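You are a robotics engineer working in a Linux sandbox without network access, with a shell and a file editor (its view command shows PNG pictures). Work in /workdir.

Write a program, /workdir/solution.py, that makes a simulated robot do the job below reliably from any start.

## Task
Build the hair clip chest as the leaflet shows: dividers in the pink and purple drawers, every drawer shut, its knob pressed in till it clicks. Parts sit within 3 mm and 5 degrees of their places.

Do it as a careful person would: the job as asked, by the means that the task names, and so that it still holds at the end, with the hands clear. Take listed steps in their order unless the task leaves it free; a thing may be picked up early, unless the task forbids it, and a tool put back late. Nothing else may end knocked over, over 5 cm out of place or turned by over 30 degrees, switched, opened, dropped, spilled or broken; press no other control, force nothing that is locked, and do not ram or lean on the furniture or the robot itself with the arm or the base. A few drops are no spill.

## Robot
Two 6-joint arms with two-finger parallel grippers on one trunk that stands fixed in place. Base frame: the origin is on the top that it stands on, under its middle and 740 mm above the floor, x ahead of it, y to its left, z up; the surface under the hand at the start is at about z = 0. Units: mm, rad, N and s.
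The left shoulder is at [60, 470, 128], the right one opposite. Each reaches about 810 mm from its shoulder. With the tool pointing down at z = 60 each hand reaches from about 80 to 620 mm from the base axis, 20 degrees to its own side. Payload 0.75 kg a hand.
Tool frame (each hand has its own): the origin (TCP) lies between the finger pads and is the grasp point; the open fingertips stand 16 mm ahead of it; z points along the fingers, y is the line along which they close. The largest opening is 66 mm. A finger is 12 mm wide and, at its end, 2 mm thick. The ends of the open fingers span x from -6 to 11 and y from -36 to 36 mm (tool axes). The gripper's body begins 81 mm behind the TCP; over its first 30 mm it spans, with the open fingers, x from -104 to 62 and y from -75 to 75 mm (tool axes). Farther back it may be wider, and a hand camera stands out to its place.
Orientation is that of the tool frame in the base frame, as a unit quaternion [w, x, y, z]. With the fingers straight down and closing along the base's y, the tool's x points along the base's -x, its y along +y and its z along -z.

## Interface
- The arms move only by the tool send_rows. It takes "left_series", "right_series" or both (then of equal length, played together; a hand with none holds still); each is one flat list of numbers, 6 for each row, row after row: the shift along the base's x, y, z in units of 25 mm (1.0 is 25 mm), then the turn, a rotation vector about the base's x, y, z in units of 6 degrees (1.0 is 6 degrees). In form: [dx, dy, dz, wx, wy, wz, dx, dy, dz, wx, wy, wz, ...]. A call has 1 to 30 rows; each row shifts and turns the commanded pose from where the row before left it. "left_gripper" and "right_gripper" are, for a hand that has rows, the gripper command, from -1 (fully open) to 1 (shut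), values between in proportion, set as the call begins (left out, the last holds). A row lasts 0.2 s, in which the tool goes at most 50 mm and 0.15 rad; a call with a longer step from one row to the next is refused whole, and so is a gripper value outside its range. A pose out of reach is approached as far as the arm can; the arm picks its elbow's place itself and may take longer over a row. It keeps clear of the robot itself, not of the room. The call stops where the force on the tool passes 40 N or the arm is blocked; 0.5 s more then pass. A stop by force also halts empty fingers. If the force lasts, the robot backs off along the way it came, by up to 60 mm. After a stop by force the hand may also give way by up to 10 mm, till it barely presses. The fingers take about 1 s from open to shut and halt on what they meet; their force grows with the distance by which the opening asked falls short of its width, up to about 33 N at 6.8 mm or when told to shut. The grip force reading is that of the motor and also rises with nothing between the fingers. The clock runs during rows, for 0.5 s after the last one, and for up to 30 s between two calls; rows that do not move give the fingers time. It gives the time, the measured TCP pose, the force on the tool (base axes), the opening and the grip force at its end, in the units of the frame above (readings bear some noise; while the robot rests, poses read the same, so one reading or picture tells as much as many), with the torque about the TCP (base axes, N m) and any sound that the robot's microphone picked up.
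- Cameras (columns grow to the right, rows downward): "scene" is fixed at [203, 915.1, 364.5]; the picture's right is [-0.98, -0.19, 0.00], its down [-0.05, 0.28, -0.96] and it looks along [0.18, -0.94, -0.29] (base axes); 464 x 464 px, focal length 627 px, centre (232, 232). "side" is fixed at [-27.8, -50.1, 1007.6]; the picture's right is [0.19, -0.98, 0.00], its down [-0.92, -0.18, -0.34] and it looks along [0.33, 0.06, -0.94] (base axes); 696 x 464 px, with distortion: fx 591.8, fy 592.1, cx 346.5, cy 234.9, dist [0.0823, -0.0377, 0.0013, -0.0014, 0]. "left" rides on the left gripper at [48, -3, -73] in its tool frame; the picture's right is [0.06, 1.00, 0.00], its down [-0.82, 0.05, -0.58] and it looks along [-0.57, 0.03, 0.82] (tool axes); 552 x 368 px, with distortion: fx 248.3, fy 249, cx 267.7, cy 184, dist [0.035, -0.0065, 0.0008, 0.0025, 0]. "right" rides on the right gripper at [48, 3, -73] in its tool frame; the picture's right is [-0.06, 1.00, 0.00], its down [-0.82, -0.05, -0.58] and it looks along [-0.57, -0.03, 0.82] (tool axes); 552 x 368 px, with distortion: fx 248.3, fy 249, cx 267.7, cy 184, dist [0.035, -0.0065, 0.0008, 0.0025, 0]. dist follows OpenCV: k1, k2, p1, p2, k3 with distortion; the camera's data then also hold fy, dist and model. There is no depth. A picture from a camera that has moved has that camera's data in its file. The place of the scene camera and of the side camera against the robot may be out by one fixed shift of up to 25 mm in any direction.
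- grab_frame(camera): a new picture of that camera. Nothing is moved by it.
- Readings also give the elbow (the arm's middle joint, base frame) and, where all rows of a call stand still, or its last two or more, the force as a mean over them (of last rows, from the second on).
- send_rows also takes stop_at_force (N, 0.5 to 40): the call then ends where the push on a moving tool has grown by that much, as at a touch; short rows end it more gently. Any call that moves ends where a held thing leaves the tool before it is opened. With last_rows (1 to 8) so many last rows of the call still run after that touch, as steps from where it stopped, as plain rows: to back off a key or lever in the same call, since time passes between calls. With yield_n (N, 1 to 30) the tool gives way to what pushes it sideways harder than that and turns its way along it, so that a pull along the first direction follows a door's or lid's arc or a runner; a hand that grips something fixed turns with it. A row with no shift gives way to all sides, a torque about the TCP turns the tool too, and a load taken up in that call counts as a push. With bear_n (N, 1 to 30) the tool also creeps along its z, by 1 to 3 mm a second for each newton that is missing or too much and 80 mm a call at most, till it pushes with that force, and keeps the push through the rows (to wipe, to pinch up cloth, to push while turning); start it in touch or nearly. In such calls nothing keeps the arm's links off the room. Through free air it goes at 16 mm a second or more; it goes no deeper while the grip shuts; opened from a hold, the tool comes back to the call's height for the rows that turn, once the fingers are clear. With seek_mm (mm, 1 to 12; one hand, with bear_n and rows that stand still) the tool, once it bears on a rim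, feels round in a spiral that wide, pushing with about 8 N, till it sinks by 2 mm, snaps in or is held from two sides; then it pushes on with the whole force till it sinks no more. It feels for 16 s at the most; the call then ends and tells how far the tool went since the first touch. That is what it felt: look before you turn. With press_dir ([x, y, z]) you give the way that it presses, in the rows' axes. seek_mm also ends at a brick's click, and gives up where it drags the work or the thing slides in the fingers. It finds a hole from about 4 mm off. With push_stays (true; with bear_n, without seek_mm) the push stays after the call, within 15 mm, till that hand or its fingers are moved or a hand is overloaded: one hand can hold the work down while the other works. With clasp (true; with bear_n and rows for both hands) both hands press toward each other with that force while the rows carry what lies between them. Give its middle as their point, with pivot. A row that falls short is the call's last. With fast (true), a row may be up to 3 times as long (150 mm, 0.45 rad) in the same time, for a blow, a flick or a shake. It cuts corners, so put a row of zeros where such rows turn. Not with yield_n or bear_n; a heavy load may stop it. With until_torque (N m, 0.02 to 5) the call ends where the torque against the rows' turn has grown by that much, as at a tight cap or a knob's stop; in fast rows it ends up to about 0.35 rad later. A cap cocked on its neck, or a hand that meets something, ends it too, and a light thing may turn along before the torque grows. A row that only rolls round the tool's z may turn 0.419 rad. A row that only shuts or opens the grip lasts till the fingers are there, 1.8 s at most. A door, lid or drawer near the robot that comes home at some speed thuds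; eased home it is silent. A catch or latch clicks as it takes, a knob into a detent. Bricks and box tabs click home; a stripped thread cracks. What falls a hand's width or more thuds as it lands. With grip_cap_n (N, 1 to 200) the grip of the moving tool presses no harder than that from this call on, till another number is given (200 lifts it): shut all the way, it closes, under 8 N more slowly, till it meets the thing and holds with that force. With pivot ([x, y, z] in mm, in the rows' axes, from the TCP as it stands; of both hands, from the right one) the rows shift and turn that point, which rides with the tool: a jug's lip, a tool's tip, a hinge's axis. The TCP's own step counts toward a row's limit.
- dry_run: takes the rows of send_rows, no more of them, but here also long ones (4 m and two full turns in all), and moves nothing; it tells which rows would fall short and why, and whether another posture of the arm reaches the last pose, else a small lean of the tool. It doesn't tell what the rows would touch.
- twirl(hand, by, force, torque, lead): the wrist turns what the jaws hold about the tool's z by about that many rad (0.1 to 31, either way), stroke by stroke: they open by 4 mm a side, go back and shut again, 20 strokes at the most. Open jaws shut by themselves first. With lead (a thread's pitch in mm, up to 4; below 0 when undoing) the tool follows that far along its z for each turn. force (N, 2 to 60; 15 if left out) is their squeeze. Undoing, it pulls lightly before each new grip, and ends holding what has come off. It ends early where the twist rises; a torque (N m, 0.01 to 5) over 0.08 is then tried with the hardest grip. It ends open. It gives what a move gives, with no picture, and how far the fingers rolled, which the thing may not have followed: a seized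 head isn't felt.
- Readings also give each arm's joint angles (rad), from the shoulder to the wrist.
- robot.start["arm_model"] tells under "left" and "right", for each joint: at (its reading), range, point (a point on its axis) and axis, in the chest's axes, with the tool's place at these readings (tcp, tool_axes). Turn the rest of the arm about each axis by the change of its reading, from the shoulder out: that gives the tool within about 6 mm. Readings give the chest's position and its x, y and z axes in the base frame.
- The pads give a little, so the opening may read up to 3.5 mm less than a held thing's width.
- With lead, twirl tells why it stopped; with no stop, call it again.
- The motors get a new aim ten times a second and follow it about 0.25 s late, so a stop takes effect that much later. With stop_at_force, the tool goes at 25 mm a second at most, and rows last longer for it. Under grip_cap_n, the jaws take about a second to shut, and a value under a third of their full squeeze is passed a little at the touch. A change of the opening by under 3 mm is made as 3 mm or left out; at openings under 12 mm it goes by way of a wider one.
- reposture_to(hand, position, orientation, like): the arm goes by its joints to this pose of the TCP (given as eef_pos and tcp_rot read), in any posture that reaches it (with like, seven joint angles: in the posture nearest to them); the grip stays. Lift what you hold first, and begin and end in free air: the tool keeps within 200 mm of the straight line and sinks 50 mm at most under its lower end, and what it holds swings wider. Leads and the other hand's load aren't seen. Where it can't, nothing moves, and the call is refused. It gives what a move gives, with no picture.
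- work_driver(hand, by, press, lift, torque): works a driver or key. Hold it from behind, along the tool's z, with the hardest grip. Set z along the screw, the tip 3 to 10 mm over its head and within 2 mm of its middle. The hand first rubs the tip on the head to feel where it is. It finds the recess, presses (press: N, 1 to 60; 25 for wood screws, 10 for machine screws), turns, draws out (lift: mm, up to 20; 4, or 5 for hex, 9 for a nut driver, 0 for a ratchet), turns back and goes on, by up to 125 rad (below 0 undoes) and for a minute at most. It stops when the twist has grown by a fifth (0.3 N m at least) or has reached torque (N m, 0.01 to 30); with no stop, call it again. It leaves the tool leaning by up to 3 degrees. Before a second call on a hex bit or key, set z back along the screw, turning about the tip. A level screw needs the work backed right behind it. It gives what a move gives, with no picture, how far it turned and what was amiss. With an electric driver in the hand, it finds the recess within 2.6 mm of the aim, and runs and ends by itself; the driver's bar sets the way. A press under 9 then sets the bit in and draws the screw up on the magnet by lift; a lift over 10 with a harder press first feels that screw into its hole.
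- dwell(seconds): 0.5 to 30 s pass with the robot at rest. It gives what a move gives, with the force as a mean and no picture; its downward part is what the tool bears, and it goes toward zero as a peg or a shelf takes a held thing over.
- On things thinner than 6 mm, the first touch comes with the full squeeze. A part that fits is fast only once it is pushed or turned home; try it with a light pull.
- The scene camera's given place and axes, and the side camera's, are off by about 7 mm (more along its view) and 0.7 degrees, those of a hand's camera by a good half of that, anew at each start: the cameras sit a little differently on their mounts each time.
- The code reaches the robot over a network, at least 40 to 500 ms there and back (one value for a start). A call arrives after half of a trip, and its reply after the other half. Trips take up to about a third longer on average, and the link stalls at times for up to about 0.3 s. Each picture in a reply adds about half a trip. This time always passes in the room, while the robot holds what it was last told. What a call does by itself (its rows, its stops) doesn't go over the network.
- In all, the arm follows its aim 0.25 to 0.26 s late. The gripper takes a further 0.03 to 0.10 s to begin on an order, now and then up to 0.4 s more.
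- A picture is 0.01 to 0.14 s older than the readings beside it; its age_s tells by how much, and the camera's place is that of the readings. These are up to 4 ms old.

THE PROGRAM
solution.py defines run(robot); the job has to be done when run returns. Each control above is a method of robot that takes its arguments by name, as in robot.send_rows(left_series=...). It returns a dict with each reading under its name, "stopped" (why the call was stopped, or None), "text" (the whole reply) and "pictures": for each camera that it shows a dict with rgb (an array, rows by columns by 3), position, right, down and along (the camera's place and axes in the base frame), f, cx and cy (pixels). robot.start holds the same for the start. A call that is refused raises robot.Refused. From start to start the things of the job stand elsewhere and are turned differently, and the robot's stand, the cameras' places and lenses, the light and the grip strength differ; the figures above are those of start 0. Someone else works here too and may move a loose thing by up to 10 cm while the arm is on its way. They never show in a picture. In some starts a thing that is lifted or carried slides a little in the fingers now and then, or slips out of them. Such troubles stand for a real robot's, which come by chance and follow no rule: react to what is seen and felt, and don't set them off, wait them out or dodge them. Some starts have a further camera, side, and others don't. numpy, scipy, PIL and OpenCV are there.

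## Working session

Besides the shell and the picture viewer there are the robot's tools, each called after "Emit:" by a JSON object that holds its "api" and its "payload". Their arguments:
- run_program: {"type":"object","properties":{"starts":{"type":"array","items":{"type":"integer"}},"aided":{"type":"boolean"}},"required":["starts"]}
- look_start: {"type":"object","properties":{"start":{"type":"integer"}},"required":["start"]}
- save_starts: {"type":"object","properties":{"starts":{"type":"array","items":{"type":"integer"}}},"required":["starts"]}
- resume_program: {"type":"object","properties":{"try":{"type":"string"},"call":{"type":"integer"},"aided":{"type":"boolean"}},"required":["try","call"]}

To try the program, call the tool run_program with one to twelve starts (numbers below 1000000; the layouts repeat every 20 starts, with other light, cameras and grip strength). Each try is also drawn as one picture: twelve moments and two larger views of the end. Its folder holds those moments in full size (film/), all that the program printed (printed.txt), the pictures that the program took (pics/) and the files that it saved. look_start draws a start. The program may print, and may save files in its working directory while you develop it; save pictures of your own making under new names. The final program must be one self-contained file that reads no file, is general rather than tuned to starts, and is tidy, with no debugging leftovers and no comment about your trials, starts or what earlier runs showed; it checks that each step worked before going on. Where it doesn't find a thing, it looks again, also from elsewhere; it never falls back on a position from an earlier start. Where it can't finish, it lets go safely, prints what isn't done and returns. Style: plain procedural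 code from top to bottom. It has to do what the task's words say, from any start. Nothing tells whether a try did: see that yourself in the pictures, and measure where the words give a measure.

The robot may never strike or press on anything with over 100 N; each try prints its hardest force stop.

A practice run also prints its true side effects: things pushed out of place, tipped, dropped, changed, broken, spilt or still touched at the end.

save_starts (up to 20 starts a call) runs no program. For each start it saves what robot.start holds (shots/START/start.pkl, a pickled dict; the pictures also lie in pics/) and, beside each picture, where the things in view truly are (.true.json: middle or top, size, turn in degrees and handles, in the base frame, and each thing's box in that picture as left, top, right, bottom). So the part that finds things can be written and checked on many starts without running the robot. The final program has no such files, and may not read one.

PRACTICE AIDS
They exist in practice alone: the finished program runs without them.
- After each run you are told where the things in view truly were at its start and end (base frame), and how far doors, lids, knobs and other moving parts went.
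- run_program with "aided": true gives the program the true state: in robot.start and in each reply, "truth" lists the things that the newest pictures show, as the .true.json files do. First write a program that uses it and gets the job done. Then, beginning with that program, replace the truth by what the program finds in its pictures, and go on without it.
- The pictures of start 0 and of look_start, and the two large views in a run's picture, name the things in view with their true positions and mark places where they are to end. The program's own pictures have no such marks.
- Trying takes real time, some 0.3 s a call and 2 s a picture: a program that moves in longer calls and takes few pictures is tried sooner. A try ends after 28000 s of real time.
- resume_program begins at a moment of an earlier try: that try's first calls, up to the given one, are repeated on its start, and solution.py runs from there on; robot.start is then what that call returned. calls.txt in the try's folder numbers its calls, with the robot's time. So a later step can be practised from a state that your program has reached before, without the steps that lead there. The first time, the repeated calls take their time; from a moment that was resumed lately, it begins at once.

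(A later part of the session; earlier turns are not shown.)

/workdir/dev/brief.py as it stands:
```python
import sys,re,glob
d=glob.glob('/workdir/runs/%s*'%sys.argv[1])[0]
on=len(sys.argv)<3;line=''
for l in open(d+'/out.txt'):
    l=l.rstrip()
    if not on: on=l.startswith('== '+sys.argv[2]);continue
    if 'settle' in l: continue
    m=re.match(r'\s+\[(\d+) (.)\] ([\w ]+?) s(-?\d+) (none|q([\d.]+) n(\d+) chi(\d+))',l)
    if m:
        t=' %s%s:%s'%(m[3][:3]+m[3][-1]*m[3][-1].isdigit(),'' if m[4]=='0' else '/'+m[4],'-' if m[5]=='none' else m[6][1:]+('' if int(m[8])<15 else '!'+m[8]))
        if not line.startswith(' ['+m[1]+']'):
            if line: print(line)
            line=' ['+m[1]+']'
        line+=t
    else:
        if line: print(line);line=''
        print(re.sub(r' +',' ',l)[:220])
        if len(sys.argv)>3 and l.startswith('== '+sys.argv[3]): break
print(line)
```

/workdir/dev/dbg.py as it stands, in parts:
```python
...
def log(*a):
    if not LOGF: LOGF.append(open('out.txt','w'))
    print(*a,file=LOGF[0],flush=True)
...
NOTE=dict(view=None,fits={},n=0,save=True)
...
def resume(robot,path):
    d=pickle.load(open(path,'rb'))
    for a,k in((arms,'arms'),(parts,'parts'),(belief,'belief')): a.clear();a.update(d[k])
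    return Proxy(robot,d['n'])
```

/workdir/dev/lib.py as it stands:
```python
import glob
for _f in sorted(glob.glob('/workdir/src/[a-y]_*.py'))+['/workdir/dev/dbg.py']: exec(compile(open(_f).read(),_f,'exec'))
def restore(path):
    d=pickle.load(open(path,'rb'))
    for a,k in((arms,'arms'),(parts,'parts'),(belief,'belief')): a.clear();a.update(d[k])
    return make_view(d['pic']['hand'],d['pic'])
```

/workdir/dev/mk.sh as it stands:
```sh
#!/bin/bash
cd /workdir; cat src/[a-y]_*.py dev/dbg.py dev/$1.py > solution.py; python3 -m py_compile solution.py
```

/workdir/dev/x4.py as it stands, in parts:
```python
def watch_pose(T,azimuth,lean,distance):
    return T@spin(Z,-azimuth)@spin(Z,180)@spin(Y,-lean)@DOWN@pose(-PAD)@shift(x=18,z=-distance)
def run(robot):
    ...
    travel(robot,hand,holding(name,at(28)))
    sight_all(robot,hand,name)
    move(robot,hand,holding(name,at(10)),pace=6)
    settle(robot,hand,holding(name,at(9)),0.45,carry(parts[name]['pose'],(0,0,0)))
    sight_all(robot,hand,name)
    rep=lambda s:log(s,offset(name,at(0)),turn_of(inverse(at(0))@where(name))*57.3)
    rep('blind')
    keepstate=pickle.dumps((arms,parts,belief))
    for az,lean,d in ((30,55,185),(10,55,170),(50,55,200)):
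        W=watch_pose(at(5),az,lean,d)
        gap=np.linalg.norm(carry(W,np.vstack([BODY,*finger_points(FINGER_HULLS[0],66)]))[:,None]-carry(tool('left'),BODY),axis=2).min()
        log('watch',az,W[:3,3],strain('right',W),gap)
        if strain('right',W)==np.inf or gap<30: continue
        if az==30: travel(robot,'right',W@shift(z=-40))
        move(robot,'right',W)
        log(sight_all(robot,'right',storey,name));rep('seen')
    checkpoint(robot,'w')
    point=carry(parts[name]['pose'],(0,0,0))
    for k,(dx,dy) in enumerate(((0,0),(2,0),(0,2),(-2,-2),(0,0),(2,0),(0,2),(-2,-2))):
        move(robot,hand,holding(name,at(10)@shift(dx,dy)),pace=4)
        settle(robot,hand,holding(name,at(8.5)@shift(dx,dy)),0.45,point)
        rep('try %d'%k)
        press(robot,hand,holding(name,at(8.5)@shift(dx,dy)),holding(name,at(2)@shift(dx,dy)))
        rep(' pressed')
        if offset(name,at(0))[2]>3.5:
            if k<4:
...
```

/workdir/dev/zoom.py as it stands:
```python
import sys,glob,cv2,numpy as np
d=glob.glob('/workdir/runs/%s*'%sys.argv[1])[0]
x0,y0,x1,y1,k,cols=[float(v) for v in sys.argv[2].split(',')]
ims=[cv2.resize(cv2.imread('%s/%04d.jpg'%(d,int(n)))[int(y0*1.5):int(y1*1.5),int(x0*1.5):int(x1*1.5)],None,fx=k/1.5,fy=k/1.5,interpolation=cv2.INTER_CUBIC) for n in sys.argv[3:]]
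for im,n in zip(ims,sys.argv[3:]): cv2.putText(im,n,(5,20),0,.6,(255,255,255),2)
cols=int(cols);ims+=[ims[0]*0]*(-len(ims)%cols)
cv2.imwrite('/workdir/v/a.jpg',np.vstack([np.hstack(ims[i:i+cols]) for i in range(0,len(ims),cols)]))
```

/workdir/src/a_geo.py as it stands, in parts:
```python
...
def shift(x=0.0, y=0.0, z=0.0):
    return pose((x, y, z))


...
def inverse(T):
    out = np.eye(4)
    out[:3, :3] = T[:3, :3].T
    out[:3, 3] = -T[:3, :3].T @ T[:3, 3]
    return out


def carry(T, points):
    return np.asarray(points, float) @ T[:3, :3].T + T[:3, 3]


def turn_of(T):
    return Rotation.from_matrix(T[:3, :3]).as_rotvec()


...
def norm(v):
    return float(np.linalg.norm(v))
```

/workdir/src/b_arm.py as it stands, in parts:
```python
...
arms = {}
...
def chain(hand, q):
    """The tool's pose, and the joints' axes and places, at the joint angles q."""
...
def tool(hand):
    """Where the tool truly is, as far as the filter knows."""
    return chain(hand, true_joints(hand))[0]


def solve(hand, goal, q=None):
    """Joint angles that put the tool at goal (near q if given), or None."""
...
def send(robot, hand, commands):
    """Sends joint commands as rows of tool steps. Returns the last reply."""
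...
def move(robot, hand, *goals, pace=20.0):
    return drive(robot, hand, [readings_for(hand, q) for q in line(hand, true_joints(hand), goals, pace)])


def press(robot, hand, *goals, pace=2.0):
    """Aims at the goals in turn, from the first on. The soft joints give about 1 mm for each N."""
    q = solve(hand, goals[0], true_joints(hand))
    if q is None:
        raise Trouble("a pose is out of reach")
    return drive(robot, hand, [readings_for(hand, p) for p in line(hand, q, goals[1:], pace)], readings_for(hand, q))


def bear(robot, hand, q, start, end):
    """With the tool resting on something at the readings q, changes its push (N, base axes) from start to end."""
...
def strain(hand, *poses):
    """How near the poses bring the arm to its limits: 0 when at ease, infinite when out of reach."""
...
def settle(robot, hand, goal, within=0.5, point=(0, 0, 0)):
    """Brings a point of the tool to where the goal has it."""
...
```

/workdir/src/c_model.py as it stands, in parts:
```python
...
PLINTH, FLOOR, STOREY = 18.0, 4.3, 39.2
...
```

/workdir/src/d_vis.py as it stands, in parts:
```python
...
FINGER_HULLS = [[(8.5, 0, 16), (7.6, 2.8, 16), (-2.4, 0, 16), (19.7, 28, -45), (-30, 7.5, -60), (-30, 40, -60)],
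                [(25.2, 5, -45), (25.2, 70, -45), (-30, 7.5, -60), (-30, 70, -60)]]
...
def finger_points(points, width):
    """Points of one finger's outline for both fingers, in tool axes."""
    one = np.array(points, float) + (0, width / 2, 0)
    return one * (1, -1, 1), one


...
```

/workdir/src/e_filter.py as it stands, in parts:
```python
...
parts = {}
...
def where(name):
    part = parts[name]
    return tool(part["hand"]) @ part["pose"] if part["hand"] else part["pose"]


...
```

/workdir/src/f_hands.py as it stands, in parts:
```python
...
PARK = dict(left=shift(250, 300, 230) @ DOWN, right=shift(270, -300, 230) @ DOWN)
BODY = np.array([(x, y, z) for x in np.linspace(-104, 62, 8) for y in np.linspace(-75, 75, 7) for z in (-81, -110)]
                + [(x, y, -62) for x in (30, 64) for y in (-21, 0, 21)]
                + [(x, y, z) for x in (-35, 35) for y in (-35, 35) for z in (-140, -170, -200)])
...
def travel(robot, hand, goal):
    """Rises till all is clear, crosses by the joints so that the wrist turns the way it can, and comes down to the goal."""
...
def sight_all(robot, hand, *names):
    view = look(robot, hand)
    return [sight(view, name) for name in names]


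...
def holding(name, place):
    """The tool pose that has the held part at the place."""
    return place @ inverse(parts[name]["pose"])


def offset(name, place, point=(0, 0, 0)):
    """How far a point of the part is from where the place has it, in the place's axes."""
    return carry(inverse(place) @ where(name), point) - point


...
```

```bash
cd /workdir && python3 - <<'E'
import sys;sys.path.insert(0,'/workdir/dev')
from lib import *
exec(open('/workdir/dev/x4.py').read())
for f in ('029_start17/0184','029_start0/0198'):
  restore('/workdir/runs/%s.pkl'%f)
  print(arms['right']['limits'].T)
  at=lambda z:where('base')@shift(z=STOREY+PLINTH+z)
  for az in (-50,-30,-10,10,30,40,50,60,70):
    out=''
    for lean,d in ((45,190),(55,170),(65,160)):
      W=watch_pose(at(5),az,lean,d)
      gap=np.linalg.norm(carry(W,np.vstack([BODY,*finger_points(FINGER_HULLS[0],66)]))[:,None]-carry(tool('left'),BODY),axis=2).min()
      out+=' | %.1f gap %.0f %s'%(strain('right',W),gap,solve('right',W)[1:5] if solve('right',W) is not None else '')
    print(az,out)
E
```

```text
[[-3.05 -1.82  0.03 -3.05 -1.83 -3.05]
 [ 3.05  1.22  3.11  3.05  2.2   3.05]]
-50  | 0.0 gap 52 [0.42 1.29 0.77 1.61] | 0.0 gap 81 [0.49 1.4  0.92 1.59] | 0.0 gap 97 [0.6  1.45 1.05 1.62]
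-30  | 0.0 gap 51 [0.08 1.78 0.82 1.27] | 0.0 gap 80 [0.16 1.92 1.05 1.24] | 0.0 gap 97 [0.27 2.   1.24 1.29]
-10  | 0.1 gap 61 [-0.22  2.12  0.82  0.92] | 0.0 gap 80 [-0.17  2.31  1.22  0.85] | 0.0 gap 100 [-0.03  2.44  1.58  0.95]
10  | inf gap 60 [-0.43  2.3   0.38  0.54] | inf gap 63 [-0.41  2.53  1.23  0.27] | 0.5 gap 81 [-0.29  2.71  2.43  0.49]
30  | inf gap 30 [-0.38  2.26 -0.63  0.66] | inf gap 37 [-0.35  2.48 -1.29  0.5 ] | 0.2 gap 57 [-0.22  2.64 -1.99  0.66]
40  | 0.5 gap 22 [-0.27  2.16 -0.79  0.86] | 0.1 gap 35 [-0.21  2.35 -1.24  0.78] | 0.0 gap 56 [-0.08  2.49 -1.65  0.89]
50  | 0.0 gap 34 [-0.12  2.01 -0.83  1.04] | 0.0 gap 43 [-0.06  2.19 -1.15  1.  ] | 0.0 gap 61 [ 0.07  2.3  -1.43  1.07]
60  | 0.0 gap 25 [ 0.03  1.84 -0.82  1.22] | 0.0 gap 34 [ 0.1   1.98 -1.06  1.18] | 0.0 gap 55 [ 0.22  2.07 -1.27  1.24]
70  | 0.0 gap 24 [ 0.19  1.62 -0.8   1.39] | 0.0 gap 38 [ 0.27  1.75 -0.99  1.36] | 0.0 gap 58 [ 0.38  1.82 -1.15  1.4 ]
[[-3.05 -1.82  0.03 -3.05 -1.83 -3.05]
 [ 3.05  1.22  3.11  3.05  2.2   3.05]]
-50  | inf gap 24 [0.9  0.44 0.81 1.99] | 0.6 gap 44 [0.91 0.64 0.93 1.91] | 0.6 gap 72 [1.   0.68 1.06 1.91]
-30  | 0.0 gap 32 [0.39 1.35 0.79 1.49] | 0.0 gap 50 [0.45 1.47 0.96 1.46] | 0.0 gap 76 [0.55 1.53 1.12 1.49]
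-10  | 0.0 gap 59 [0.06 1.81 0.83 1.13] | 0.0 gap 71 [0.12 1.97 1.11 1.08] | 0.0 gap 92 [0.23 2.07 1.36 1.14]
10  | 0.1 gap 58 [-0.21  2.12  0.75  0.74] | 0.0 gap 70 [-0.17  2.32  1.3   0.64] | 0.0 gap 91 [-0.05  2.47  1.82  0.77]
30  | inf gap 50 [-0.33  2.22 -0.02  0.47] | inf gap 62 [-0.32  2.46 -0.26  0.05] | inf gap 85 [-0.2   2.63  0.04 -0.42]
40  | inf gap 55 [-0.3   2.19 -0.52  0.57] | 0.7 gap 66 [-0.27  2.42 -1.34  0.36] | 0.0 gap 88 [-0.16  2.58 -2.24  0.56]
50  | 0.1 gap 49 [-0.21  2.11 -0.75  0.76] | 0.0 gap 62 [-0.16  2.31 -1.29  0.66] | 0.0 gap 85 [-0.05  2.46 -1.79  0.78]
60  | 0.0 gap 52 [-0.08  1.97 -0.82  0.95] | 0.0 gap 64 [-0.02  2.15 -1.19  0.89] | 0.0 gap 87 [ 0.09  2.27 -1.53  0.98]
70  | 0.0 gap 61 [ 0.06  1.8  -0.83  1.14] | 0.0 gap 72 [ 0.13  1.96 -1.1   1.09] | 0.0 gap 93 [ 0.24  2.05 -1.34  1.15]
```

```bash
cd /workdir && python3 - <<'E'
p='dev/x4.py';s=open(p).read()
s=s.replace("((30,55,185),(10,55,170),(50,55,200))","((-15,60,150),(55,60,170))")
s=s.replace("""        if az==30: travel(robot,'right',W@shift(z=-40))
""","""        travel(robot,'right',W@shift(z=-50))
""")
s=s.replace("""log(sight_all(robot,'right',storey,name));rep('seen')
""","""log(sight_all(robot,'right',storey,name));rep('seen')
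        if az<0: move(robot,'right',W@shift(z=-50));travel(robot,'right',PARK['right'])
""")
open(p,'w').write(s)
E
dev/mk.sh x4
```

```text
(no output)
```

Emit:
{"api": "resume_program", "payload": {"try": "029_start17", "call": 166}}

```text
start 17: the program ran to its end; ended at 586 s after 131 calls; force stops 0; side effects: dc tier1 is still touched; picture: runs/030_start17/film.png
truly, at the start (base frame, mm): clip chest base middle [402.0, -74.0, 32.0], turned -100.0 degrees; chest tier middle [307.0, 285.0, 27.0], turned -90.0 degrees; chest tier middle [439.0, 285.0, 27.0], turned -90.0 degrees; chest top middle [454.0, 128.0, 22.0], turned -90.0 degrees; purple chest drawer middle [430.0, -373.0, 21.0], turned -89.0 degrees; white drawer divider middle [366.0, 183.0, 19.0], turned 0.0 degrees; purple chest drawer middle [308.0, -290.0, 21.0], turned -89.0 degrees; white drawer divider middle [366.0, 148.0, 19.0], turned 0.0 degrees; green chest drawer middle [312.0, -461.0, 21.0], turned -89.0 degrees; green chest drawer middle [428.0, -287.0, 21.0], turned -89.0 degrees; pink chest drawer middle [310.0, -376.0, 21.0], turned -89.0 degrees; white drawer divider middle [366.0, 113.0, 19.0], turned 0.0 degrees; pink chest drawer middle [432.0, -459.0, 21.0], turned -89.0 degrees; white drawer divider middle [366.0, 78.0, 19.0], turned 0.0 degrees; drawer knob middle [275.0, 170.0, 16.0], turned 90.0 degrees; drawer knob middle [275.0, 130.0, 16.0], turned 90.0 degrees
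truly, at the end (base frame, mm): clip chest base middle [305.0, -34.0, 32.0], turned -104.0 degrees; chest tier middle [305.0, -35.0, 90.0], turned -104.0 degrees; chest tier middle [440.0, 295.0, 27.0], turned -93.0 degrees; chest top middle [448.0, 138.0, 22.0], turned -93.0 degrees; purple chest drawer middle [294.0, -64.0, 39.0], turned -104.0 degrees; white drawer divider middle [362.0, 197.0, 19.0], turned -3.0 degrees; purple chest drawer middle [310.0, -3.0, 39.0], turned -104.0 degrees; white drawer divider middle [361.0, 162.0, 19.0], turned -3.0 degrees; green chest drawer middle [312.0, -461.0, 21.0], turned -89.0 degrees; green chest drawer middle [428.0, -287.0, 21.0], turned -89.0 degrees; pink chest drawer middle [310.0, -376.0, 21.0], turned -89.0 degrees; white drawer divider middle [297.0, -65.0, 40.0], turned 76.0 degrees; pink chest drawer middle [432.0, -459.0, 21.0], turned -89.0 degrees; white drawer divider middle [313.0, -4.0, 40.0], turned 75.0 degrees; drawer knob middle [271.0, 188.0, 16.0], turned 87.0 degrees; drawer knob middle [269.0, 148.0, 16.0], turned 87.0 degrees
```

```bash
cd /workdir && python3 dev/brief.py 030_start17 | cut -c1-260; ls runs/030_start17/*.jpg | head -12
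```

```text
 [169] tie1/-1:.93 tie2/-1:.94
 [171] tie1:.91
 [174] tie1:.87
 pick miss tier 1 [ 0.43 0.12 0.04 -0.16 0.02 -0.06]
 [181] tie1:.90
 [188] tie1:.89
blind [ 0.67 -0.21 9.86] [ 0.22 -0.13 -0. ]
watch -15 [ 318.72 -182.32 131.39] 0.0 80.54790763159811
 [192] bas:.78 tie1:.74!28
 moved tier 1 1
[True, True]
seen [0.9 4.12 9.87] [-0.08 0.22 0.44]
watch 55 [155.63 -95.76 141.99] 0.0 49.4654205805692
 [198] bas:.69 tie1:.73
[True, True]
seen [1.49 4.36 9.82] [ 0.09 -0.04 0.34]
== w at call 198 t=362 cpu=2
try 0 [0.37 0.24 8.93] [0.09 0.05 0.02]
 pressed [0.17 0.09 5.3 ] [ 0.13 -0.01 -0.02]
 spiral 0 [ 1.61 -0.47 5.92] [ 0.19 -0.22 -0.3 ]
 spiral 8 [ 3.35 -0.22 7.55] [ 0.18 -0.44 -0.19]
 spiral 16 [2.03 0.02 5.78] [ 0.21 -0.22 -0.28]
 spiral 24 [2.94 0.06 5.9 ] [ 0.26 -0.31 -0.36]
 spiral 32 [ 5.06 -0.47 5.96] [ 0.13 -0.52 -0.3 ]
 spiral 40 [ 6.36 -0.27 6.09] [ 0.11 -0.46 -0.15]
 home [7.08 1.15 4.04] [ 0.49 -0.73 -0.15]
 [213] bas:.72 tie1:.73!60
 moved tier 1 0
 home seen [7.27 1.14 3.98] [-0.04 -1.7 -0.34]
 lifted [ 8.75 2.04 24.77] [ 0.67 -1.21 -0.03]
 [215] bas:.60 tie1:.73
try 1 [1.69 0.15 8.4 ] [ 0.01 -0.15 -0.02]
 pressed [2.24 0.51 6.39] [ 0.15 -0.33 -0.03]
 spiral 0 [3.48 0.23 6.06] [ 0.09 -0.45 0.13]
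 spiral 8 [3.55 1.68 7.24] [ 0.13 -0.46 0.24]
 spiral 16 [4.35 1.44 6.21] [ 0.1 -0.25 0.23]
 spiral 24 [3.65 0.82 6.89] [ 0.17 -0.42 0.17]
 spiral 32 [6.52 0.04 5.88] [ 0. -0.41 0.12]
 spiral 40 [6.01 0.27 6.32] [ 0.15 -0.37 0.12]
 home [6. 1.59 3.2 ] [ 0.31 -0.5 0.01]
 [230] bas:.70 tie1:.72!157 tie1/3:.72!168
 moved tier 1 1
 home seen [6.74 1.12 3.36] [-0.27 -2.32 -0.42]
 lifted [ 6.46 1.98 25.25] [ 0.64 -1.37 0.18]
 [232] bas:.59 bas/3:.58 bas/9:.59 tie1:.70!123
 moved tier 1 1
try 2 [-0.01 1.9 8.86] [ 0.16 -0.35 0.08]
 pressed [0.5 1.57 5.63] [ 0.15 -0.25 -0.45]
 spiral 0 [1.58 1.64 6.08] [ 0.13 -0.46 -0.34]
 spiral 8 [0.92 1.51 5.83] [-0.15 -0.08 -0.26]
 spiral 16 [4.01 2.74 5.61] [ 0.2 -0.58 -0.03]
 spiral 24 [1.58 1.49 5.88] [-0.02 -0.2 -0.14]
 spiral 32 [6.02 1.97 4.34] [ 0.24 -0.68 -0.24]
 spiral 40 [1.97 1.46 5.59] [ 0.02 0.17 -0.18]
 home [ 1.34 1.19 -0.37] [ 0.12 0.1 -0.07]
 [247] bas:.68 tie1:.72!30
 moved tier 1 0
 home seen [0.53 0.43 0.37] [-0.49 0.02 -0.01]
 lifted [ 0.49 -0.18 12.14] [-0.15 -0.33 -0.05]
 [249] bas:.68 tie1:.75!76
 moved tier 1 1
try 3 [-2.21 -1.86 8.62] [-0.01 0.14 -0.23]
 pressed [-0.98 -0.8 5.58] [ 0.2 -0.27 0.12]
 spiral 0 [-0.57 -0.32 5.29] [ 0.27 -0.44 0.07]
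 spiral 8 [ 0.14 -1.62 6.07] [ 0.04 -0.47 0.06]
 spiral 16 [ 0.04 -1.25 7.04] [ 0.16 -0.5 0.01]
 spiral 24 [ 1.76 -1.22 9.22] [ 0.31 -0.66 0.32]
 spiral 32 [ 2.53 -1.14 6.89] [ 0.31 -0.56 0.13]
 spiral 40 [ 2.23 -0.96 6.18] [ 0.21 -0.38 0.28]
 home [ 3.04 -0.1 5.66] [ 0.43 -0.47 0.13]
 [262] bas:.71 tie1:.74!17
 home seen [ 2.62 -0.21 5.6 ] [ 0.16 -0.31 0.28]
 lifted [ 2. 0.08 13.77] [ 0.08 -0.01 0.35]
 [264] bas:.64 tie1:.75
try 4 [-0.24 -0.23 8.46] [ 0.02 -0.24 0.35]
 pressed [-0.21 -0.32 5.34] [ 0.12 -0.24 0.07]
 TEXT 270 the left tool went since the first touch: [0.0, 0.8, -1.5]
 seek [ 0.31 1.06 -1.43] [ 2.01 -1.3 0.1 ]
 up [ 1.08 -6.58 15.57] [ 0.33 -0.35 0.95]
try 5 [2.02 0.22 8.89] [-0.02 -0.13 0.1 ]
 pressed [2.38 0.71 4.86] [ 0.17 -0.11 -0.15]
 TEXT 280 the left tool went since the first touch: [-14.8, -3.3, -4.5]
 seek [ 11.48 -11.33 -0.01] [ 1.5 -2.01 0.96]
 up [ 7.89 -22.51 7.95] [-0.63 0.06 0.81]
try 6 [0.06 2.09 8.72] [-0.04 -0.08 0.17]
 pressed [-0.4 1.79 4.04] [-0. -0.08 0.11]
 TEXT 287 the left tool went since the first touch: [5.9, -1.3, -2.2]
 seek [3.46 9.96 0.79] [ 1.35 -1.86 -0.52]
 up [ 0.62 7.91 13.83] [ 0.31 -0.26 0.22]
try 7 [-2.17 -2.18 8.7 ] [-0.18 0.38 0.14]
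 pressed [-2.11 -1.71 -0.41] [ 0.07 -0.14 0.14]
 home [-2.02 -1.13 -1.26] [ 0.26 -0.19 0.29]
 [295] bas:.72!132 bas/3:.74!155
 moved base 2
 [295] tie1:.49!117 tie1/3:.74!918
 moved tier 1 2
 home seen [0.22 0.4 3.58] [-3.93 -0.04 -0.02]
 lifted [ 0.82 0.14 10.64] [-0.15 -0.3 -0. ]
 [297] bas:.69 tie1:.72
runs/030_start17/0169.jpg
runs/030_start17/0171.jpg
runs/030_start17/0174.jpg
runs/030_start17/0181.jpg
runs/030_start17/0188.jpg
runs/030_start17/0192.jpg
runs/030_start17/0198.jpg
runs/030_start17/0213.jpg
runs/030_start17/0215.jpg
runs/030_start17/0230.jpg
runs/030_start17/0232.jpg
runs/030_start17/0247.jpg
```

```bash
cd /workdir && grep -E "\[(192|198|247|249) " runs/030_start17/out.txt; python3 dev/zoom.py 030_start17 140,0,420,210,2.4,2 192 198 247 213
```

```text
    [192 r] base s0 q0.78 n73 chi7 [ 6.38  1.75 -0.07  0.41 -0.05 -1.05]
    [192 r] tier 1 s0 q0.74 n132 chi28 [ 0.94  4.49  0.12 -0.16  0.37  0.63]
    [198 r] base s0 q0.69 n93 chi5 [ 0.03 -0.8   0.98 -0.19  0.34  0.24]
    [198 r] tier 1 s0 q0.73 n154 chi2 [ 0.48  0.07 -0.11  0.11 -0.08 -0.15]
    [247 r] base s0 q0.68 n57 chi10 [ 0.94  0.45 -0.22 -0.14 -0.21 -0.04]
    [247 r] tier 1 s0 q0.72 n141 chi30 [-0.86 -0.76  0.81 -0.69 -0.07  0.08]
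    [249 r] base s0 q0.68 n88 chi3 [ 0.04  0.    0.5  -0.02  0.13 -0.04]
    [249 r] tier 1 s0 q0.75 n158 chi76 [-0.6  -0.23 -0.51 -0.24  1.35  0.2 ]
```

View /workdir/v/a.jpg

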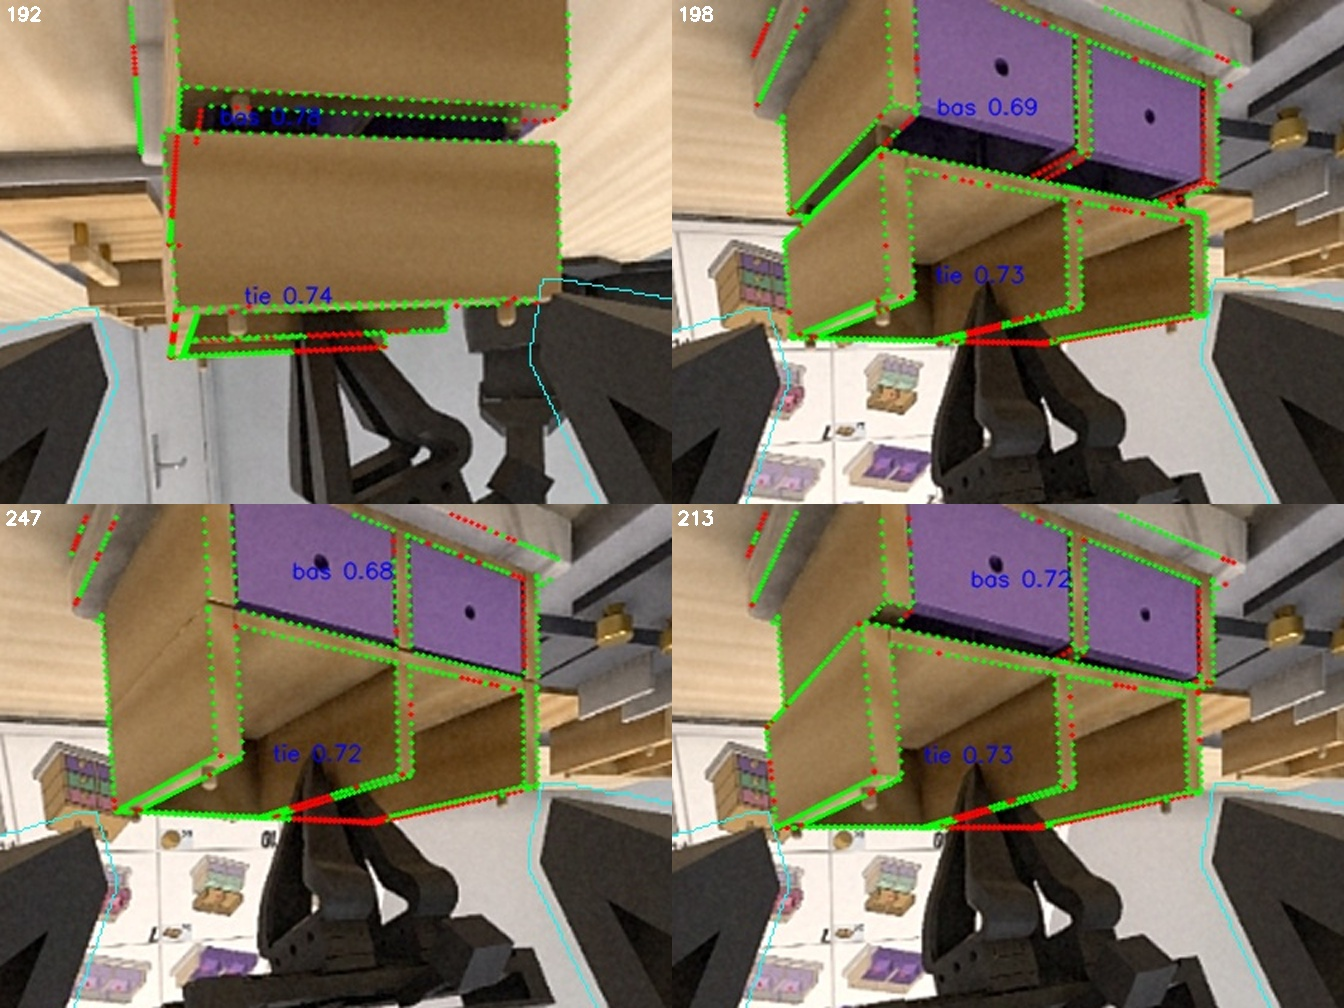

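```bash
cd /workdir && python3 - <<'E'
import pickle,glob,numpy as np
np.set_printoptions(precision=1,suppress=True,linewidth=200)
for r,st in (('030_start17',1),('029_start0',8),('029_start17',9)):
  print(r)
  for f in sorted(glob.glob('/workdir/runs/%s/0*.pkl'%r))[::st]:
    a=pickle.load(open(f,'rb'))['arms'];print(f[-8:-4],a['left']['trim']*1000,a['right']['trim']*1000)
E
python3 -c "
import json;print(str(json.load(open('/workdir/shots/0/pics/000_side.true.json')))[:500])"
```

```text
030_start17
0169 [ 0.6  4.9 -7.8 -2.8  4.9 -0.5] [ 5.4  1.6  1.1 -1.5 -1.2  8.7]
0171 [ 0.6  4.9 -7.8 -2.8  4.9 -0.5] [ 5.4  1.6  1.1 -1.5 -1.2  8.7]
0174 [-0.1  4.2 -5.7 -3.   1.1  1.2] [ 5.4  1.6  1.1 -1.5 -1.2  8.7]
0181 [ 3.9  1.9 -5.7 -4.9  2.2  6.3] [ 5.4  1.6  1.1 -1.5 -1.2  8.7]
0188 [-0.1  3.5 -0.7 -3.6 -3.5  4.4] [ 5.4  1.6  1.1 -1.5 -1.2  8.7]
0192 [-0.1  3.5 -0.7 -3.6 -3.5  4.4] [3.2 1.7 3.2 2.3 2.1 2.7]
0198 [-0.1  3.5 -0.7 -3.6 -3.5  4.4] [3.8 2.1 2.3 1.1 4.6 3.7]
0213 [ 0.6 -5.4 -6.2 -3.5  1.3 -2.1] [3.8 2.1 2.3 1.1 4.6 3.7]
0215 [ 0.6 -5.4 -6.2 -3.5  1.3 -2.1] [3.8 2.1 2.3 1.1 4.6 3.7]
0230 [ -2.9  -1.4 -10.6  -3.1   3.3  -1. ] [3.8 2.1 2.3 1.1 4.6 3.7]
0232 [ -2.9  -1.4 -10.6  -3.1   3.3  -1. ] [3.8 2.1 2.3 1.1 4.6 3.7]
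0247 [ -0.5   1.1 -12.6  -3.4   3.4  -4.5] [3.8 2.1 2.3 1.1 4.6 3.7]
0249 [ -0.5   1.1 -12.6  -3.4   3.4  -4.5] [3.8 2.1 2.3 1.1 4.6 3.7]
0262 [ -4.1  -0.4 -17.4  -3.4   6.2  -3.3] [3.8 2.1 2.3 1.1 4.6 3.7]
0264 [ -4.1  -0.4 -17.4  -3.4   6.2  -3.3] [3.8 2.1 2.3 1.1 4.6 3.7]
0295 [ 0.8 -5.9  2.8 -3.2 -4.   1.3] [3.8 2.1 2.3 1.1 4.6 3.7]
0297 [ 0.8 -5.9  2.8 -3.2 -4.   1.3] [3.8 2.1 2.3 1.1 4.6 3.7]
029_start0
0006 [0. 0. 0. 0. 0. 0.] [0. 0. 0. 0. 0. 0.]
0028 [ 0.   0.8 -2.9  0.   0.9  0. ] [ 0.   3.7 -5.3  2.6  1.5 -1.2]
0055 [ 0.1 -0.8  5.5 -0.4 -8.2  1.3] [ 0.   3.7 -5.3  2.6  1.5 -1.2]
0085 [ 0.1 -0.8  5.5 -0.4 -8.2  1.3] [-1.4  3.3 -6.3 -0.6  2.9 -1. ]
0121 [-1.4  1.9  1.1 -0.2 -0.3  0.7] [-1.1 -0.7 -0.3 -2.8  4.   0.6]
0156 [-0.1  2.1 -1.4 -1.2 -0.8 -1.4] [-1.1 -0.7 -0.3 -2.8  4.   0.6]
0198 [ 2.1  4.2 -4.6 -5.4 -1.9 -1.8] [-1.1 -0.7 -0.3 -2.8  4.   0.6]
0261 [-1.2  4.7  5.3  0.1 -6.2 -1.9] [-1.1 -0.5 -4.5 -2.8  6.5  0.6]
0315 [ 0.9  2.6 -1.6  0.8 -1.5 -0.9] [-1.1  0.3 -3.4 -2.8  3.3  0.6]
0347 [ 0.9  2.6 -1.6  0.8 -1.5 -0.9] [ 1.7  3.  -1.1 -0.9 -2.1  0.7]
0382 [-1.1 -2.1  0.3  0.6 -0.6 -0.1] [ 1.6  3.  -6.6 -0.2  1.1  2.5]
0419 [ 1.4 -0.2  0.1 -0.6 -1.7 -2.7] [  1.7   5.3 -11.1  -1.8   2.   -0.5]
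0456 [ 1.4 -0.2  0.1 -0.6 -1.7 -2.7] [ -0.4   4.5 -13.1  -1.8   5.1   2.8]
0492 [-0.6 -2.1  2.  -1.3 -0.6 -3.1] [ -0.4   4.5 -13.1  -1.8   5.1   2.8]
0533 [-0.9  0.1  2.2 -5.5 -1.1  0.1] [ -0.4   4.5 -13.1  -1.8   5.1   2.8]
0573 [ 1.4 -2.8  0.4  2.1  0.1  0.6] [ -0.9  11.2 -14.6  -2.1   4.9   7.1]
0611 [ 0.5 -3.6 -0.3  1.   7.6 -2.3] [ -0.9  11.2 -14.6  -2.1   4.9   7.1]
0657 [ 2.3 -4.7  1.3 -1.8  4.9 -3.6] [ -0.9  11.2 -14.6  -2.1   4.9   7.1]
0710 [ 3.4 -2.3 -3.1  3.   6.3 -8.3] [ -0.9  11.2 -14.6  -2.1   4.9   7.1]
0752 [ 2.6 -4.1  4.8 -3.4  5.2  2.6] [ -0.9  11.2 -14.6  -2.1   4.9   7.1]
0795 [ 4.2 -2.9 -0.5 -3.6  9.  -4.5] [ -0.9  11.2 -14.6  -2.1   4.9   7.1]
029_start17
0006 [0. 0. 0. 0. 0. 0.] [0. 0. 0. 0. 0. 0.]
0034 [0. 0. 0. 0. 0. 0.] [ 0.1  1.2 -3.4 -1.4  1.1  1.1]
0069 [0. 0. 0. 0. 0. 0.] [ 0.9 -0.1  0.9 -1.1 -0.3  1.1]
0111 [0. 0. 0. 0. 0. 0.] [ 5.4  1.6  1.1 -1.5 -1.2  8.7]
0150 [ 2.   0.1 -5.1 -0.9  0.4  2.3] [ 5.4  1.6  1.1 -1.5 -1.2  8.7]
0190 [ 0.5 -0.2 -1.4 -4.8  0.5  4. ] [ 5.4  1.6  1.1 -1.5 -1.2  8.7]
0254 [ 0.7  2.  -7.5 -4.5  2.1  0.2] [ 5.4  1.6  1.1 -1.5 -1.2  8.7]
0322 [ 2.4 -2.3 -4.7 -4.6  2.  -0.2] [ 5.4 -0.1  2.3 -1.5 -3.1  8.7]
0387 [-0.3 -1.7  1.6 -5.7 -2.1 -0.3] [ 5.4 -0.1  2.3 -1.5 -3.1  8.7]
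0452 [ 2.9 -0.3  3.2 -6.1 -2.8  0.7] [ 5.4  1.1 -2.  -1.5  0.9  8.7]
0521 [ 2.4  0.5 -5.5 -5.7  6.2  4.7] [ 5.4  1.4 -3.1 -1.5  1.   8.7]
0581 [-0.2 -2.4 -5.6 -3.9  6.9  2.3] [ 5.4  1.4 -3.1 -1.5  1.   8.7]
0646 [-0.2  1.4 -9.9 -5.9  9.6  0.6] [ 5.4  2.4 -3.9 -1.5  1.6  8.7]
0710 [ -3.5   6.7 -21.1  -2.2  11.9  -8. ] [ 5.4  2.4 -3.9 -1.5  1.6  8.7]
{'time_s': 0.0, 'things': [{'name': 'clip chest base', 'centre': [416.0, 26.0, 32.0], 'size': [156.0, 118.0, 63.0], 'yaw': 11.0, 'tilt': 0, 'foot_top_z': [0.0, 63.0], 'box': [320, 148, 386, 235]}, {'name': 'chest tier', 'centre': [307.0, 385.0, 27.0], 'size': [136.0, 100.0, 45.0], 'yaw': -90.0, 'tilt': 0, 'foot_top_z': [4.0, 49.0], 'box': [102, 174, 188, 240]}, {'name': 'chest tier', 'centre': [439.0, 385.0, 27.0], 'size': [136.0, 100.0, 45.0], 'yaw': -90.0, 'tilt': 0, 'foot_top_z': [4.0, 49.0],
```

```bash
cd /workdir && awk '/== w/{f=1} f' runs/030_start17/out.txt | head -48 | cut -c1-150; python3 - <<'E'
import pickle,glob,numpy as np
np.set_printoptions(precision=3,suppress=True,linewidth=200)
import sys;sys.path.insert(0,'/workdir/dev')
from lib import *
np.set_printoptions(precision=4)
for n in ('0198','0213','0215','0230','0232','0247','0249'):
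    restore('/workdir/runs/030_start17/%s.pkl'%n);a=arms['left']
    print(n,a['q'],(solve('left',a['command'],a['q'])-a['q'])*1000,a['command'][:3,3]-chain('left',a['q'])[0][:3,3])
E
```

```text
== w at call 198 t=362 cpu=2
    settle [-0.09 -0.4  -3.19]
    settle [-1.89 -0.47 -3.21]
    settle [-0.53 -0.26 -1.04]
    settle [-0.55 -0.44 -0.82]
    settle [-0.35 -0.4  -0.42]
try 0 [0.37 0.24 8.93] [0.09 0.05 0.02]
 pressed [0.17 0.09 5.3 ] [ 0.13 -0.01 -0.02]
 spiral 0 [ 1.61 -0.47  5.92] [ 0.19 -0.22 -0.3 ]
 spiral 8 [ 3.35 -0.22  7.55] [ 0.18 -0.44 -0.19]
 spiral 16 [2.03 0.02 5.78] [ 0.21 -0.22 -0.28]
 spiral 24 [2.94 0.06 5.9 ] [ 0.26 -0.31 -0.36]
 spiral 32 [ 5.06 -0.47  5.96] [ 0.13 -0.52 -0.3 ]
 spiral 40 [ 6.36 -0.27  6.09] [ 0.11 -0.46 -0.15]
 home [7.08 1.15 4.04] [ 0.49 -0.73 -0.15]
    [213 r] base s0 q0.72 n70 chi4 [-0.18 -0.39  0.31 -0.02  0.17 -0.16]
    [213 r] tier 1 s0 q0.73 n159 chi60 [ 0.22  0.02 -0.03 -0.61 -0.98 -0.25]
    moved tier 1 0
 home seen [7.27 1.14 3.98] [-0.04 -1.7  -0.34]
 lifted [ 8.75  2.04 24.77] [ 0.67 -1.21 -0.03]
    [215 r] base s0 q0.60 n92 chi13 [ 0.23 -0.18 -0.26  0.53 -0.06 -0.04]
    [215 r] tier 1 s0 q0.73 n147 chi10 [-0.06  0.42  0.16 -0.15  0.43 -0.01]
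    settle [ 1.38 -0.17  3.01]
    settle [-1.1  -0.17  0.49]
    settle [-0.85  0.57  0.03]
    settle [-0.33  0.89  0.39]
    settle [-0.48  0.16 -0.02]
try 1 [1.69 0.15 8.4 ] [ 0.01 -0.15 -0.02]
 pressed [2.24 0.51 6.39] [ 0.15 -0.33 -0.03]
 spiral 0 [3.48 0.23 6.06] [ 0.09 -0.45  0.13]
 spiral 8 [3.55 1.68 7.24] [ 0.13 -0.46  0.24]
 spiral 16 [4.35 1.44 6.21] [ 0.1  -0.25  0.23]
 spiral 24 [3.65 0.82 6.89] [ 0.17 -0.42  0.17]
 spiral 32 [6.52 0.04 5.88] [ 0.   -0.41  0.12]
 spiral 40 [6.01 0.27 6.32] [ 0.15 -0.37  0.12]
 home [6.   1.59 3.2 ] [ 0.31 -0.5   0.01]
    [230 r] base s0 q0.70 n68 chi2 [ 0.04  0.21  0.17 -0.1   0.05  0.01]
    [230 r] tier 1 s0 q0.72 n155 chi157 [ 0.46 -0.17  0.16 -0.56 -1.68 -0.31]
    [230 r] tier 1 s3 q0.72 n156 chi168 [ 0.69 -0.36  0.17 -0.63 -1.79 -0.4 ]
    moved tier 1 1
 home seen [6.74 1.12 3.36] [-0.27 -2.32 -0.42]
 lifted [ 6.46  1.98 25.25] [ 0.64 -1.37  0.18]
    [232 r] base s0 q0.59 n92 chi1 [ 0.08 -0.09  0.08 -0.09  0.02  0.09]
    [232 r] base s3 q0.58 n91 chi5 [ 0.33 -0.35  0.03 -0.05 -0.13  0.2 ]
    [232 r] base s9 q0.59 n91 chi3 [ 0.24 -0.27  0.07 -0.07 -0.07  0.17]
    [232 r] tier 1 s0 q0.70 n144 chi123 [-0.28 -0.24  0.06  0.07  1.7   0.44]
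    moved tier 1 1
    settle [-0.53 -0.53  1.33]
0198 [ 1.182   0.6295  1.0695 -0.2342  1.2571  1.061 ] [ -0.6098 -22.3529  -2.2793  -2.7178  -7.2213   1.6728] [ 1.538  -1.8043 13.7079]
0213 [ 1.1919  0.6298  1.09   -0.2372  1.2242  1.0732] [  2.3212 -19.4612 -13.8294  -3.9331   5.4386   1.0865] [ 0.5051 -2.6315 15.6107]
0215 [ 1.1988  0.6289  1.0248 -0.2482  1.2916  1.0663] [  1.3975 -11.5154  -9.82    -5.6954   1.4187  -0.7784] [ 0.9638 -1.6742 10.0548]
0230 [ 1.1984  0.6368  1.0827 -0.2567  1.2375  1.0858] [ -0.656  -18.4463 -15.1218  -3.9061   1.8169   1.3816] [ 2.3065 -2.8456 15.6035]
0232 [ 1.207   0.6353  1.0159 -0.2755  1.3138  1.0823] [  0.1127   0.1969 -26.3426  -6.1304   8.7467  -3.3045] [ 2.477  -3.1438  8.777 ]
0247 [ 1.1973  0.6293  1.1098 -0.2691  1.2252  1.0891] [ -1.2923 -21.6715 -17.7245  -1.3253  -2.5878  -2.7184] [ 2.7178 -4.4155 18.2603]
0249 [ 1.1988  0.6125  1.1011 -0.269   1.2418  1.0843] [  0.92   -20.9802 -25.8299  -8.587    9.0203  -3.5907] [ 2.7071 -3.6243 20.5698]
```

```bash
cd /workdir && cat > dev/x5.py <<'E'
def run(robot):
    robot=resume(robot,'/workdir/runs/030_start17/cp_w.pk')
    NOTE['save']=False
    hand,storey,name='left','base','tier 1';seat=shift(z=STOREY+PLINTH)
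    at=lambda z:where(storey)@seat@shift(z=z)
    def rep(s): log('R',s,offset(name,at(0)),turn_of(inverse(at(0))@where(name))*57.3)
    rng=np.random.default_rng(1)
    for k in range(22):
        dx,dy=rng.uniform(-1.5,1.5,2)+.3
        point=carry(parts[name]['pose'],(0,0,0))
        move(robot,hand,holding(name,at(11)@shift(dx,dy)),pace=4)
        sight_all(robot,'right',storey,name)
        settle(robot,hand,holding(name,at(8.5)@shift(dx,dy)),0.45,point)
        sight_all(robot,'right',storey,name)
        rep('try %d'%k)
        T=tool(hand);down=offset(name,at(0))[2]
        press(robot,hand,T,shift(z=3-down)@T);rep(' pressed')
        f=0
        for force in (8,15):
            if offset(name,at(0))[2]>3:
                bear(robot,hand,arms[hand]['q'],-f*Z,-force*Z);f=force;rep(' bear%d'%force)
        if offset(name,at(0))[2]>3:
            C=solve(hand,arms[hand]['command'],arms[hand]['q'])
            send(robot,hand,[C+np.eye(6)[5]*a for a in (.02,.04,.04,0,-.04,-.04,0,.04,.04,0,-.04,-.04,0,0)]);rep(' wiggle')
        if offset(name,at(0))[2]<3:
            bear(robot,hand,arms[hand]['q'],-f*Z,-10*Z);f=10;rep(' home')
        sight_all(robot,'right',storey,name);rep(' seen')
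        bear(robot,hand,arms[hand]['q'],-f*Z,0*Z)
        T=tool(hand);press(robot,hand,T,shift(z=13-offset(name,at(0))[2])@T)
        sight_all(robot,'right',storey,name)
E
dev/mk.sh x5
```

```text
(no output)
```

Emit:
{"api": "resume_program", "payload": {"try": "030_start17", "call": 198}}

```text
start 17: the program ran to its end; ended at 759 s after 322 calls; force stops 0; side effects: dc tier1 is still touched; picture: runs/031_start17/film.png
truly, at the start (base frame, mm): clip chest base middle [402.0, -74.0, 32.0], turned -100.0 degrees; chest tier middle [307.0, 285.0, 27.0], turned -90.0 degrees; chest tier middle [439.0, 285.0, 27.0], turned -90.0 degrees; chest top middle [454.0, 128.0, 22.0], turned -90.0 degrees; purple chest drawer middle [430.0, -373.0, 21.0], turned -89.0 degrees; white drawer divider middle [366.0, 183.0, 19.0], turned 0.0 degrees; purple chest drawer middle [308.0, -290.0, 21.0], turned -89.0 degrees; white drawer divider middle [366.0, 148.0, 19.0], turned 0.0 degrees; green chest drawer middle [312.0, -461.0, 21.0], turned -89.0 degrees; green chest drawer middle [428.0, -287.0, 21.0], turned -89.0 degrees; pink chest drawer middle [310.0, -376.0, 21.0], turned -89.0 degrees; white drawer divider middle [366.0, 113.0, 19.0], turned 0.0 degrees; pink chest drawer middle [432.0, -459.0, 21.0], turned -89.0 degrees; white drawer divider middle [366.0, 78.0, 19.0], turned 0.0 degrees; drawer knob middle [275.0, 170.0, 16.0], turned 90.0 degrees; drawer knob middle [275.0, 130.0, 16.0], turned 90.0 degrees
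truly, at the end (base frame, mm): clip chest base middle [303.0, -30.0, 32.0], turned -105.0 degrees; chest tier middle [303.0, -32.0, 88.0], turned -105.0 degrees; chest tier middle [441.0, 298.0, 27.0], turned -93.0 degrees; chest top middle [447.0, 140.0, 22.0], turned -93.0 degrees; purple chest drawer middle [292.0, -60.0, 39.0], turned -105.0 degrees; white drawer divider middle [362.0, 200.0, 19.0], turned -3.0 degrees; purple chest drawer middle [309.0, 1.0, 39.0], turned -105.0 degrees; white drawer divider middle [360.0, 165.0, 19.0], turned -3.0 degrees; green chest drawer middle [312.0, -461.0, 21.0], turned -89.0 degrees; green chest drawer middle [428.0, -287.0, 21.0], turned -89.0 degrees; pink chest drawer middle [310.0, -376.0, 21.0], turned -89.0 degrees; white drawer divider middle [295.0, -61.0, 40.0], turned 75.0 degrees; pink chest drawer middle [432.0, -459.0, 21.0], turned -89.0 degrees; white drawer divider middle [312.0, 0.0, 40.0], turned 74.0 degrees; drawer knob middle [271.0, 192.0, 16.0], turned 87.0 degrees; drawer knob middle [268.0, 152.0, 16.0], turned 87.0 degrees
```

```bash
cd /workdir && python3 - <<'E'
import re
line=''
for l in open('/workdir/runs/031_start17/out.txt'):
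    if l.startswith('R'):
        n=[float(v) for v in re.findall(r'-?\d+\.\d*',l)]
        w=l.split()[1]
        if w=='try': print(line);line='%2s at %5.1f %5.1f yaw %4.1f'%(l.split()[2],n[0],n[1],n[5])
        elif w=='seen': line+=' | seen %.1f %.1f %.1f r %.1f %.1f %.1f'%tuple(n)
        else: line+=' | %s %.1f %.1f %.1f'%(w[:6],*n[:3])
    elif 'STOP' in l or 'TEXT' in l: line+=' '+l.strip()
print(line)
E
```

```text
 0 at   0.7   1.8 yaw  0.1 | presse 1.0 2.3 5.5 | bear8 1.0 2.2 5.3 | bear15 0.8 1.9 5.2 | wiggle -0.5 -1.3 -1.3 | home -0.7 -1.4 -1.3 | seen -0.6 -0.3 0.1 r -0.2 0.1 -0.0
 1 at  -0.3   2.5 yaw -0.2 | presse -0.8 3.0 5.2 | bear8 -0.4 2.9 4.9 | bear15 -0.4 2.9 4.9 | wiggle -0.7 2.3 4.7 | seen -0.8 2.7 5.6 r 0.0 -0.0 -0.1
 2 at  -0.3  -0.0 yaw  0.1 | presse -0.5 0.1 5.9 | bear8 -0.7 -1.3 5.0 | bear15 -0.9 -1.3 4.9 | wiggle -0.9 -1.9 4.8 | seen -0.8 -1.5 5.2 r -0.3 0.1 0.2
 3 at   1.6  -0.2 yaw  0.1 | presse 1.9 0.6 5.3 | bear8 2.2 0.7 5.3 | bear15 2.3 0.6 5.3 | wiggle 1.8 -0.2 5.0 | seen 1.4 -0.2 5.7 r -0.0 -0.1 -0.2
 4 at   0.3  -1.2 yaw  0.1 | presse 1.4 -0.3 5.3 | bear8 1.4 -0.4 5.2 | bear15 1.5 -0.5 5.2 | wiggle 1.4 -0.8 5.2 | seen 1.3 -0.5 5.7 r 0.3 -0.1 -0.3
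 5 at   1.2   0.7 yaw -0.1 | presse 1.1 0.8 5.6 | bear8 1.2 0.8 5.5 | bear15 -1.6 -1.2 -0.8 | home -1.6 -1.2 -0.8 | seen -0.9 -0.4 -0.6 r -0.1 0.0 0.0
 6 at  -0.0   1.6 yaw -0.1 | presse 0.5 1.6 6.3 | bear8 -0.8 -0.3 3.3 | bear15 -1.7 -1.5 -0.6 | home -1.8 -1.6 -0.6 | seen -0.8 -0.4 -0.6 r -0.0 -0.1 -0.1
 7 at  -0.1   0.2 yaw  0.1 | presse 0.7 0.9 4.9 | bear8 -0.5 -0.6 1.1 | home -0.8 -0.9 -0.8 | seen -0.6 -0.6 -0.2 r -0.2 0.2 0.0
 8 at  -0.7   0.0 yaw -0.0 | presse -0.8 -0.3 2.7 | home -0.7 -0.6 0.5 | seen -0.7 -0.4 0.8 r 0.0 -0.0 -0.0
 9 at  -0.3  -1.3 yaw  0.0 | presse 0.0 -0.6 5.0 | bear8 -0.4 -0.6 4.4 | bear15 -1.8 -1.9 -0.7 | home -1.8 -1.9 -0.7 | seen -0.7 -0.5 -0.6 r -0.1 0.1 0.1
10 at   0.5  -0.7 yaw -0.2 | presse 0.7 -0.3 4.9 | bear8 -0.6 -0.4 2.9 | home -0.8 -0.7 0.8 | seen -0.9 -0.2 1.4 r 0.1 -0.0 -0.0
11 at   0.9   2.0 yaw -0.0 | presse 1.2 2.3 5.0 | bear8 1.0 2.3 5.0 | bear15 1.0 2.0 4.9 | wiggle -1.1 -1.3 -1.9 | home -1.1 -1.4 -1.7 | seen -1.1 0.1 -0.1 r -0.1 0.1 0.2
12 at   2.1   1.3 yaw -0.2 | presse 3.7 2.2 7.9 | bear8 3.0 -0.6 5.9 | bear15 2.0 -1.4 5.7 | wiggle 1.4 -2.4 5.0 | seen 1.6 -1.9 5.6 r -0.2 -0.0 -0.4
13 at   0.3  -0.4 yaw  0.0 | presse 0.4 -0.4 5.1 | bear8 -0.6 -0.6 4.2 | bear15 -0.9 -1.5 -0.2 | home -0.9 -1.5 -0.2 | seen -0.7 -0.8 -0.3 r -0.2 0.0 -0.1
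14 at  -0.6   1.7 yaw -0.2 | presse -0.3 1.3 4.9 | bear8 -0.9 -0.2 1.6 | home -1.3 -1.0 -0.8 | seen -0.8 -0.5 -0.6 r 0.0 -0.1 -0.3
15 at   0.4  -0.7 yaw -0.1 | presse -0.7 -0.4 2.0 | home -0.6 -0.6 -0.5 | seen -0.7 -0.3 -0.3 r 0.2 -0.1 -0.2
16 at   0.4   1.5 yaw  0.2 | presse 1.8 3.0 5.2 | bear8 1.8 3.0 5.2 | bear15 1.8 3.0 5.2 | wiggle 1.3 2.2 4.9 | seen 1.2 2.4 5.5 r 0.3 -0.3 -0.1
17 at   0.8   1.6 yaw -0.1 | presse 0.9 2.6 5.5 | bear8 0.8 1.8 5.6 | bear15 0.8 1.9 5.5 | wiggle 0.6 1.2 5.2 | seen 0.7 1.7 5.6 r 0.1 0.1 0.8
18 at  -1.6   0.2 yaw  0.4 | presse -0.8 -0.0 2.8 | home -0.6 -0.7 -0.7 | seen -0.6 -0.6 -0.5 r -0.0 -0.1 0.1
19 at   0.5  -0.8 yaw -0.2 | presse -0.1 -0.2 2.6 | home -0.9 -0.3 0.3 | seen -0.7 -0.4 0.5 r -0.0 -0.1 -0.1
20 at   0.9   2.2 yaw  0.0 | presse 1.4 2.9 5.5 | bear8 1.6 2.9 5.4 | bear15 1.6 2.9 5.4 | wiggle 1.5 2.4 5.0 | seen 1.2 2.6 5.6 r 0.3 -0.2 -0.3
21 at   0.2  -0.4 yaw  0.1 | presse 1.7 0.7 5.4 | bear8 2.1 0.9 5.4 | bear15 2.2 0.8 5.3 | wiggle 2.1 0.5 5.2 | seen 2.0 0.8 5.6 r 0.3 -0.5 -0.5
```

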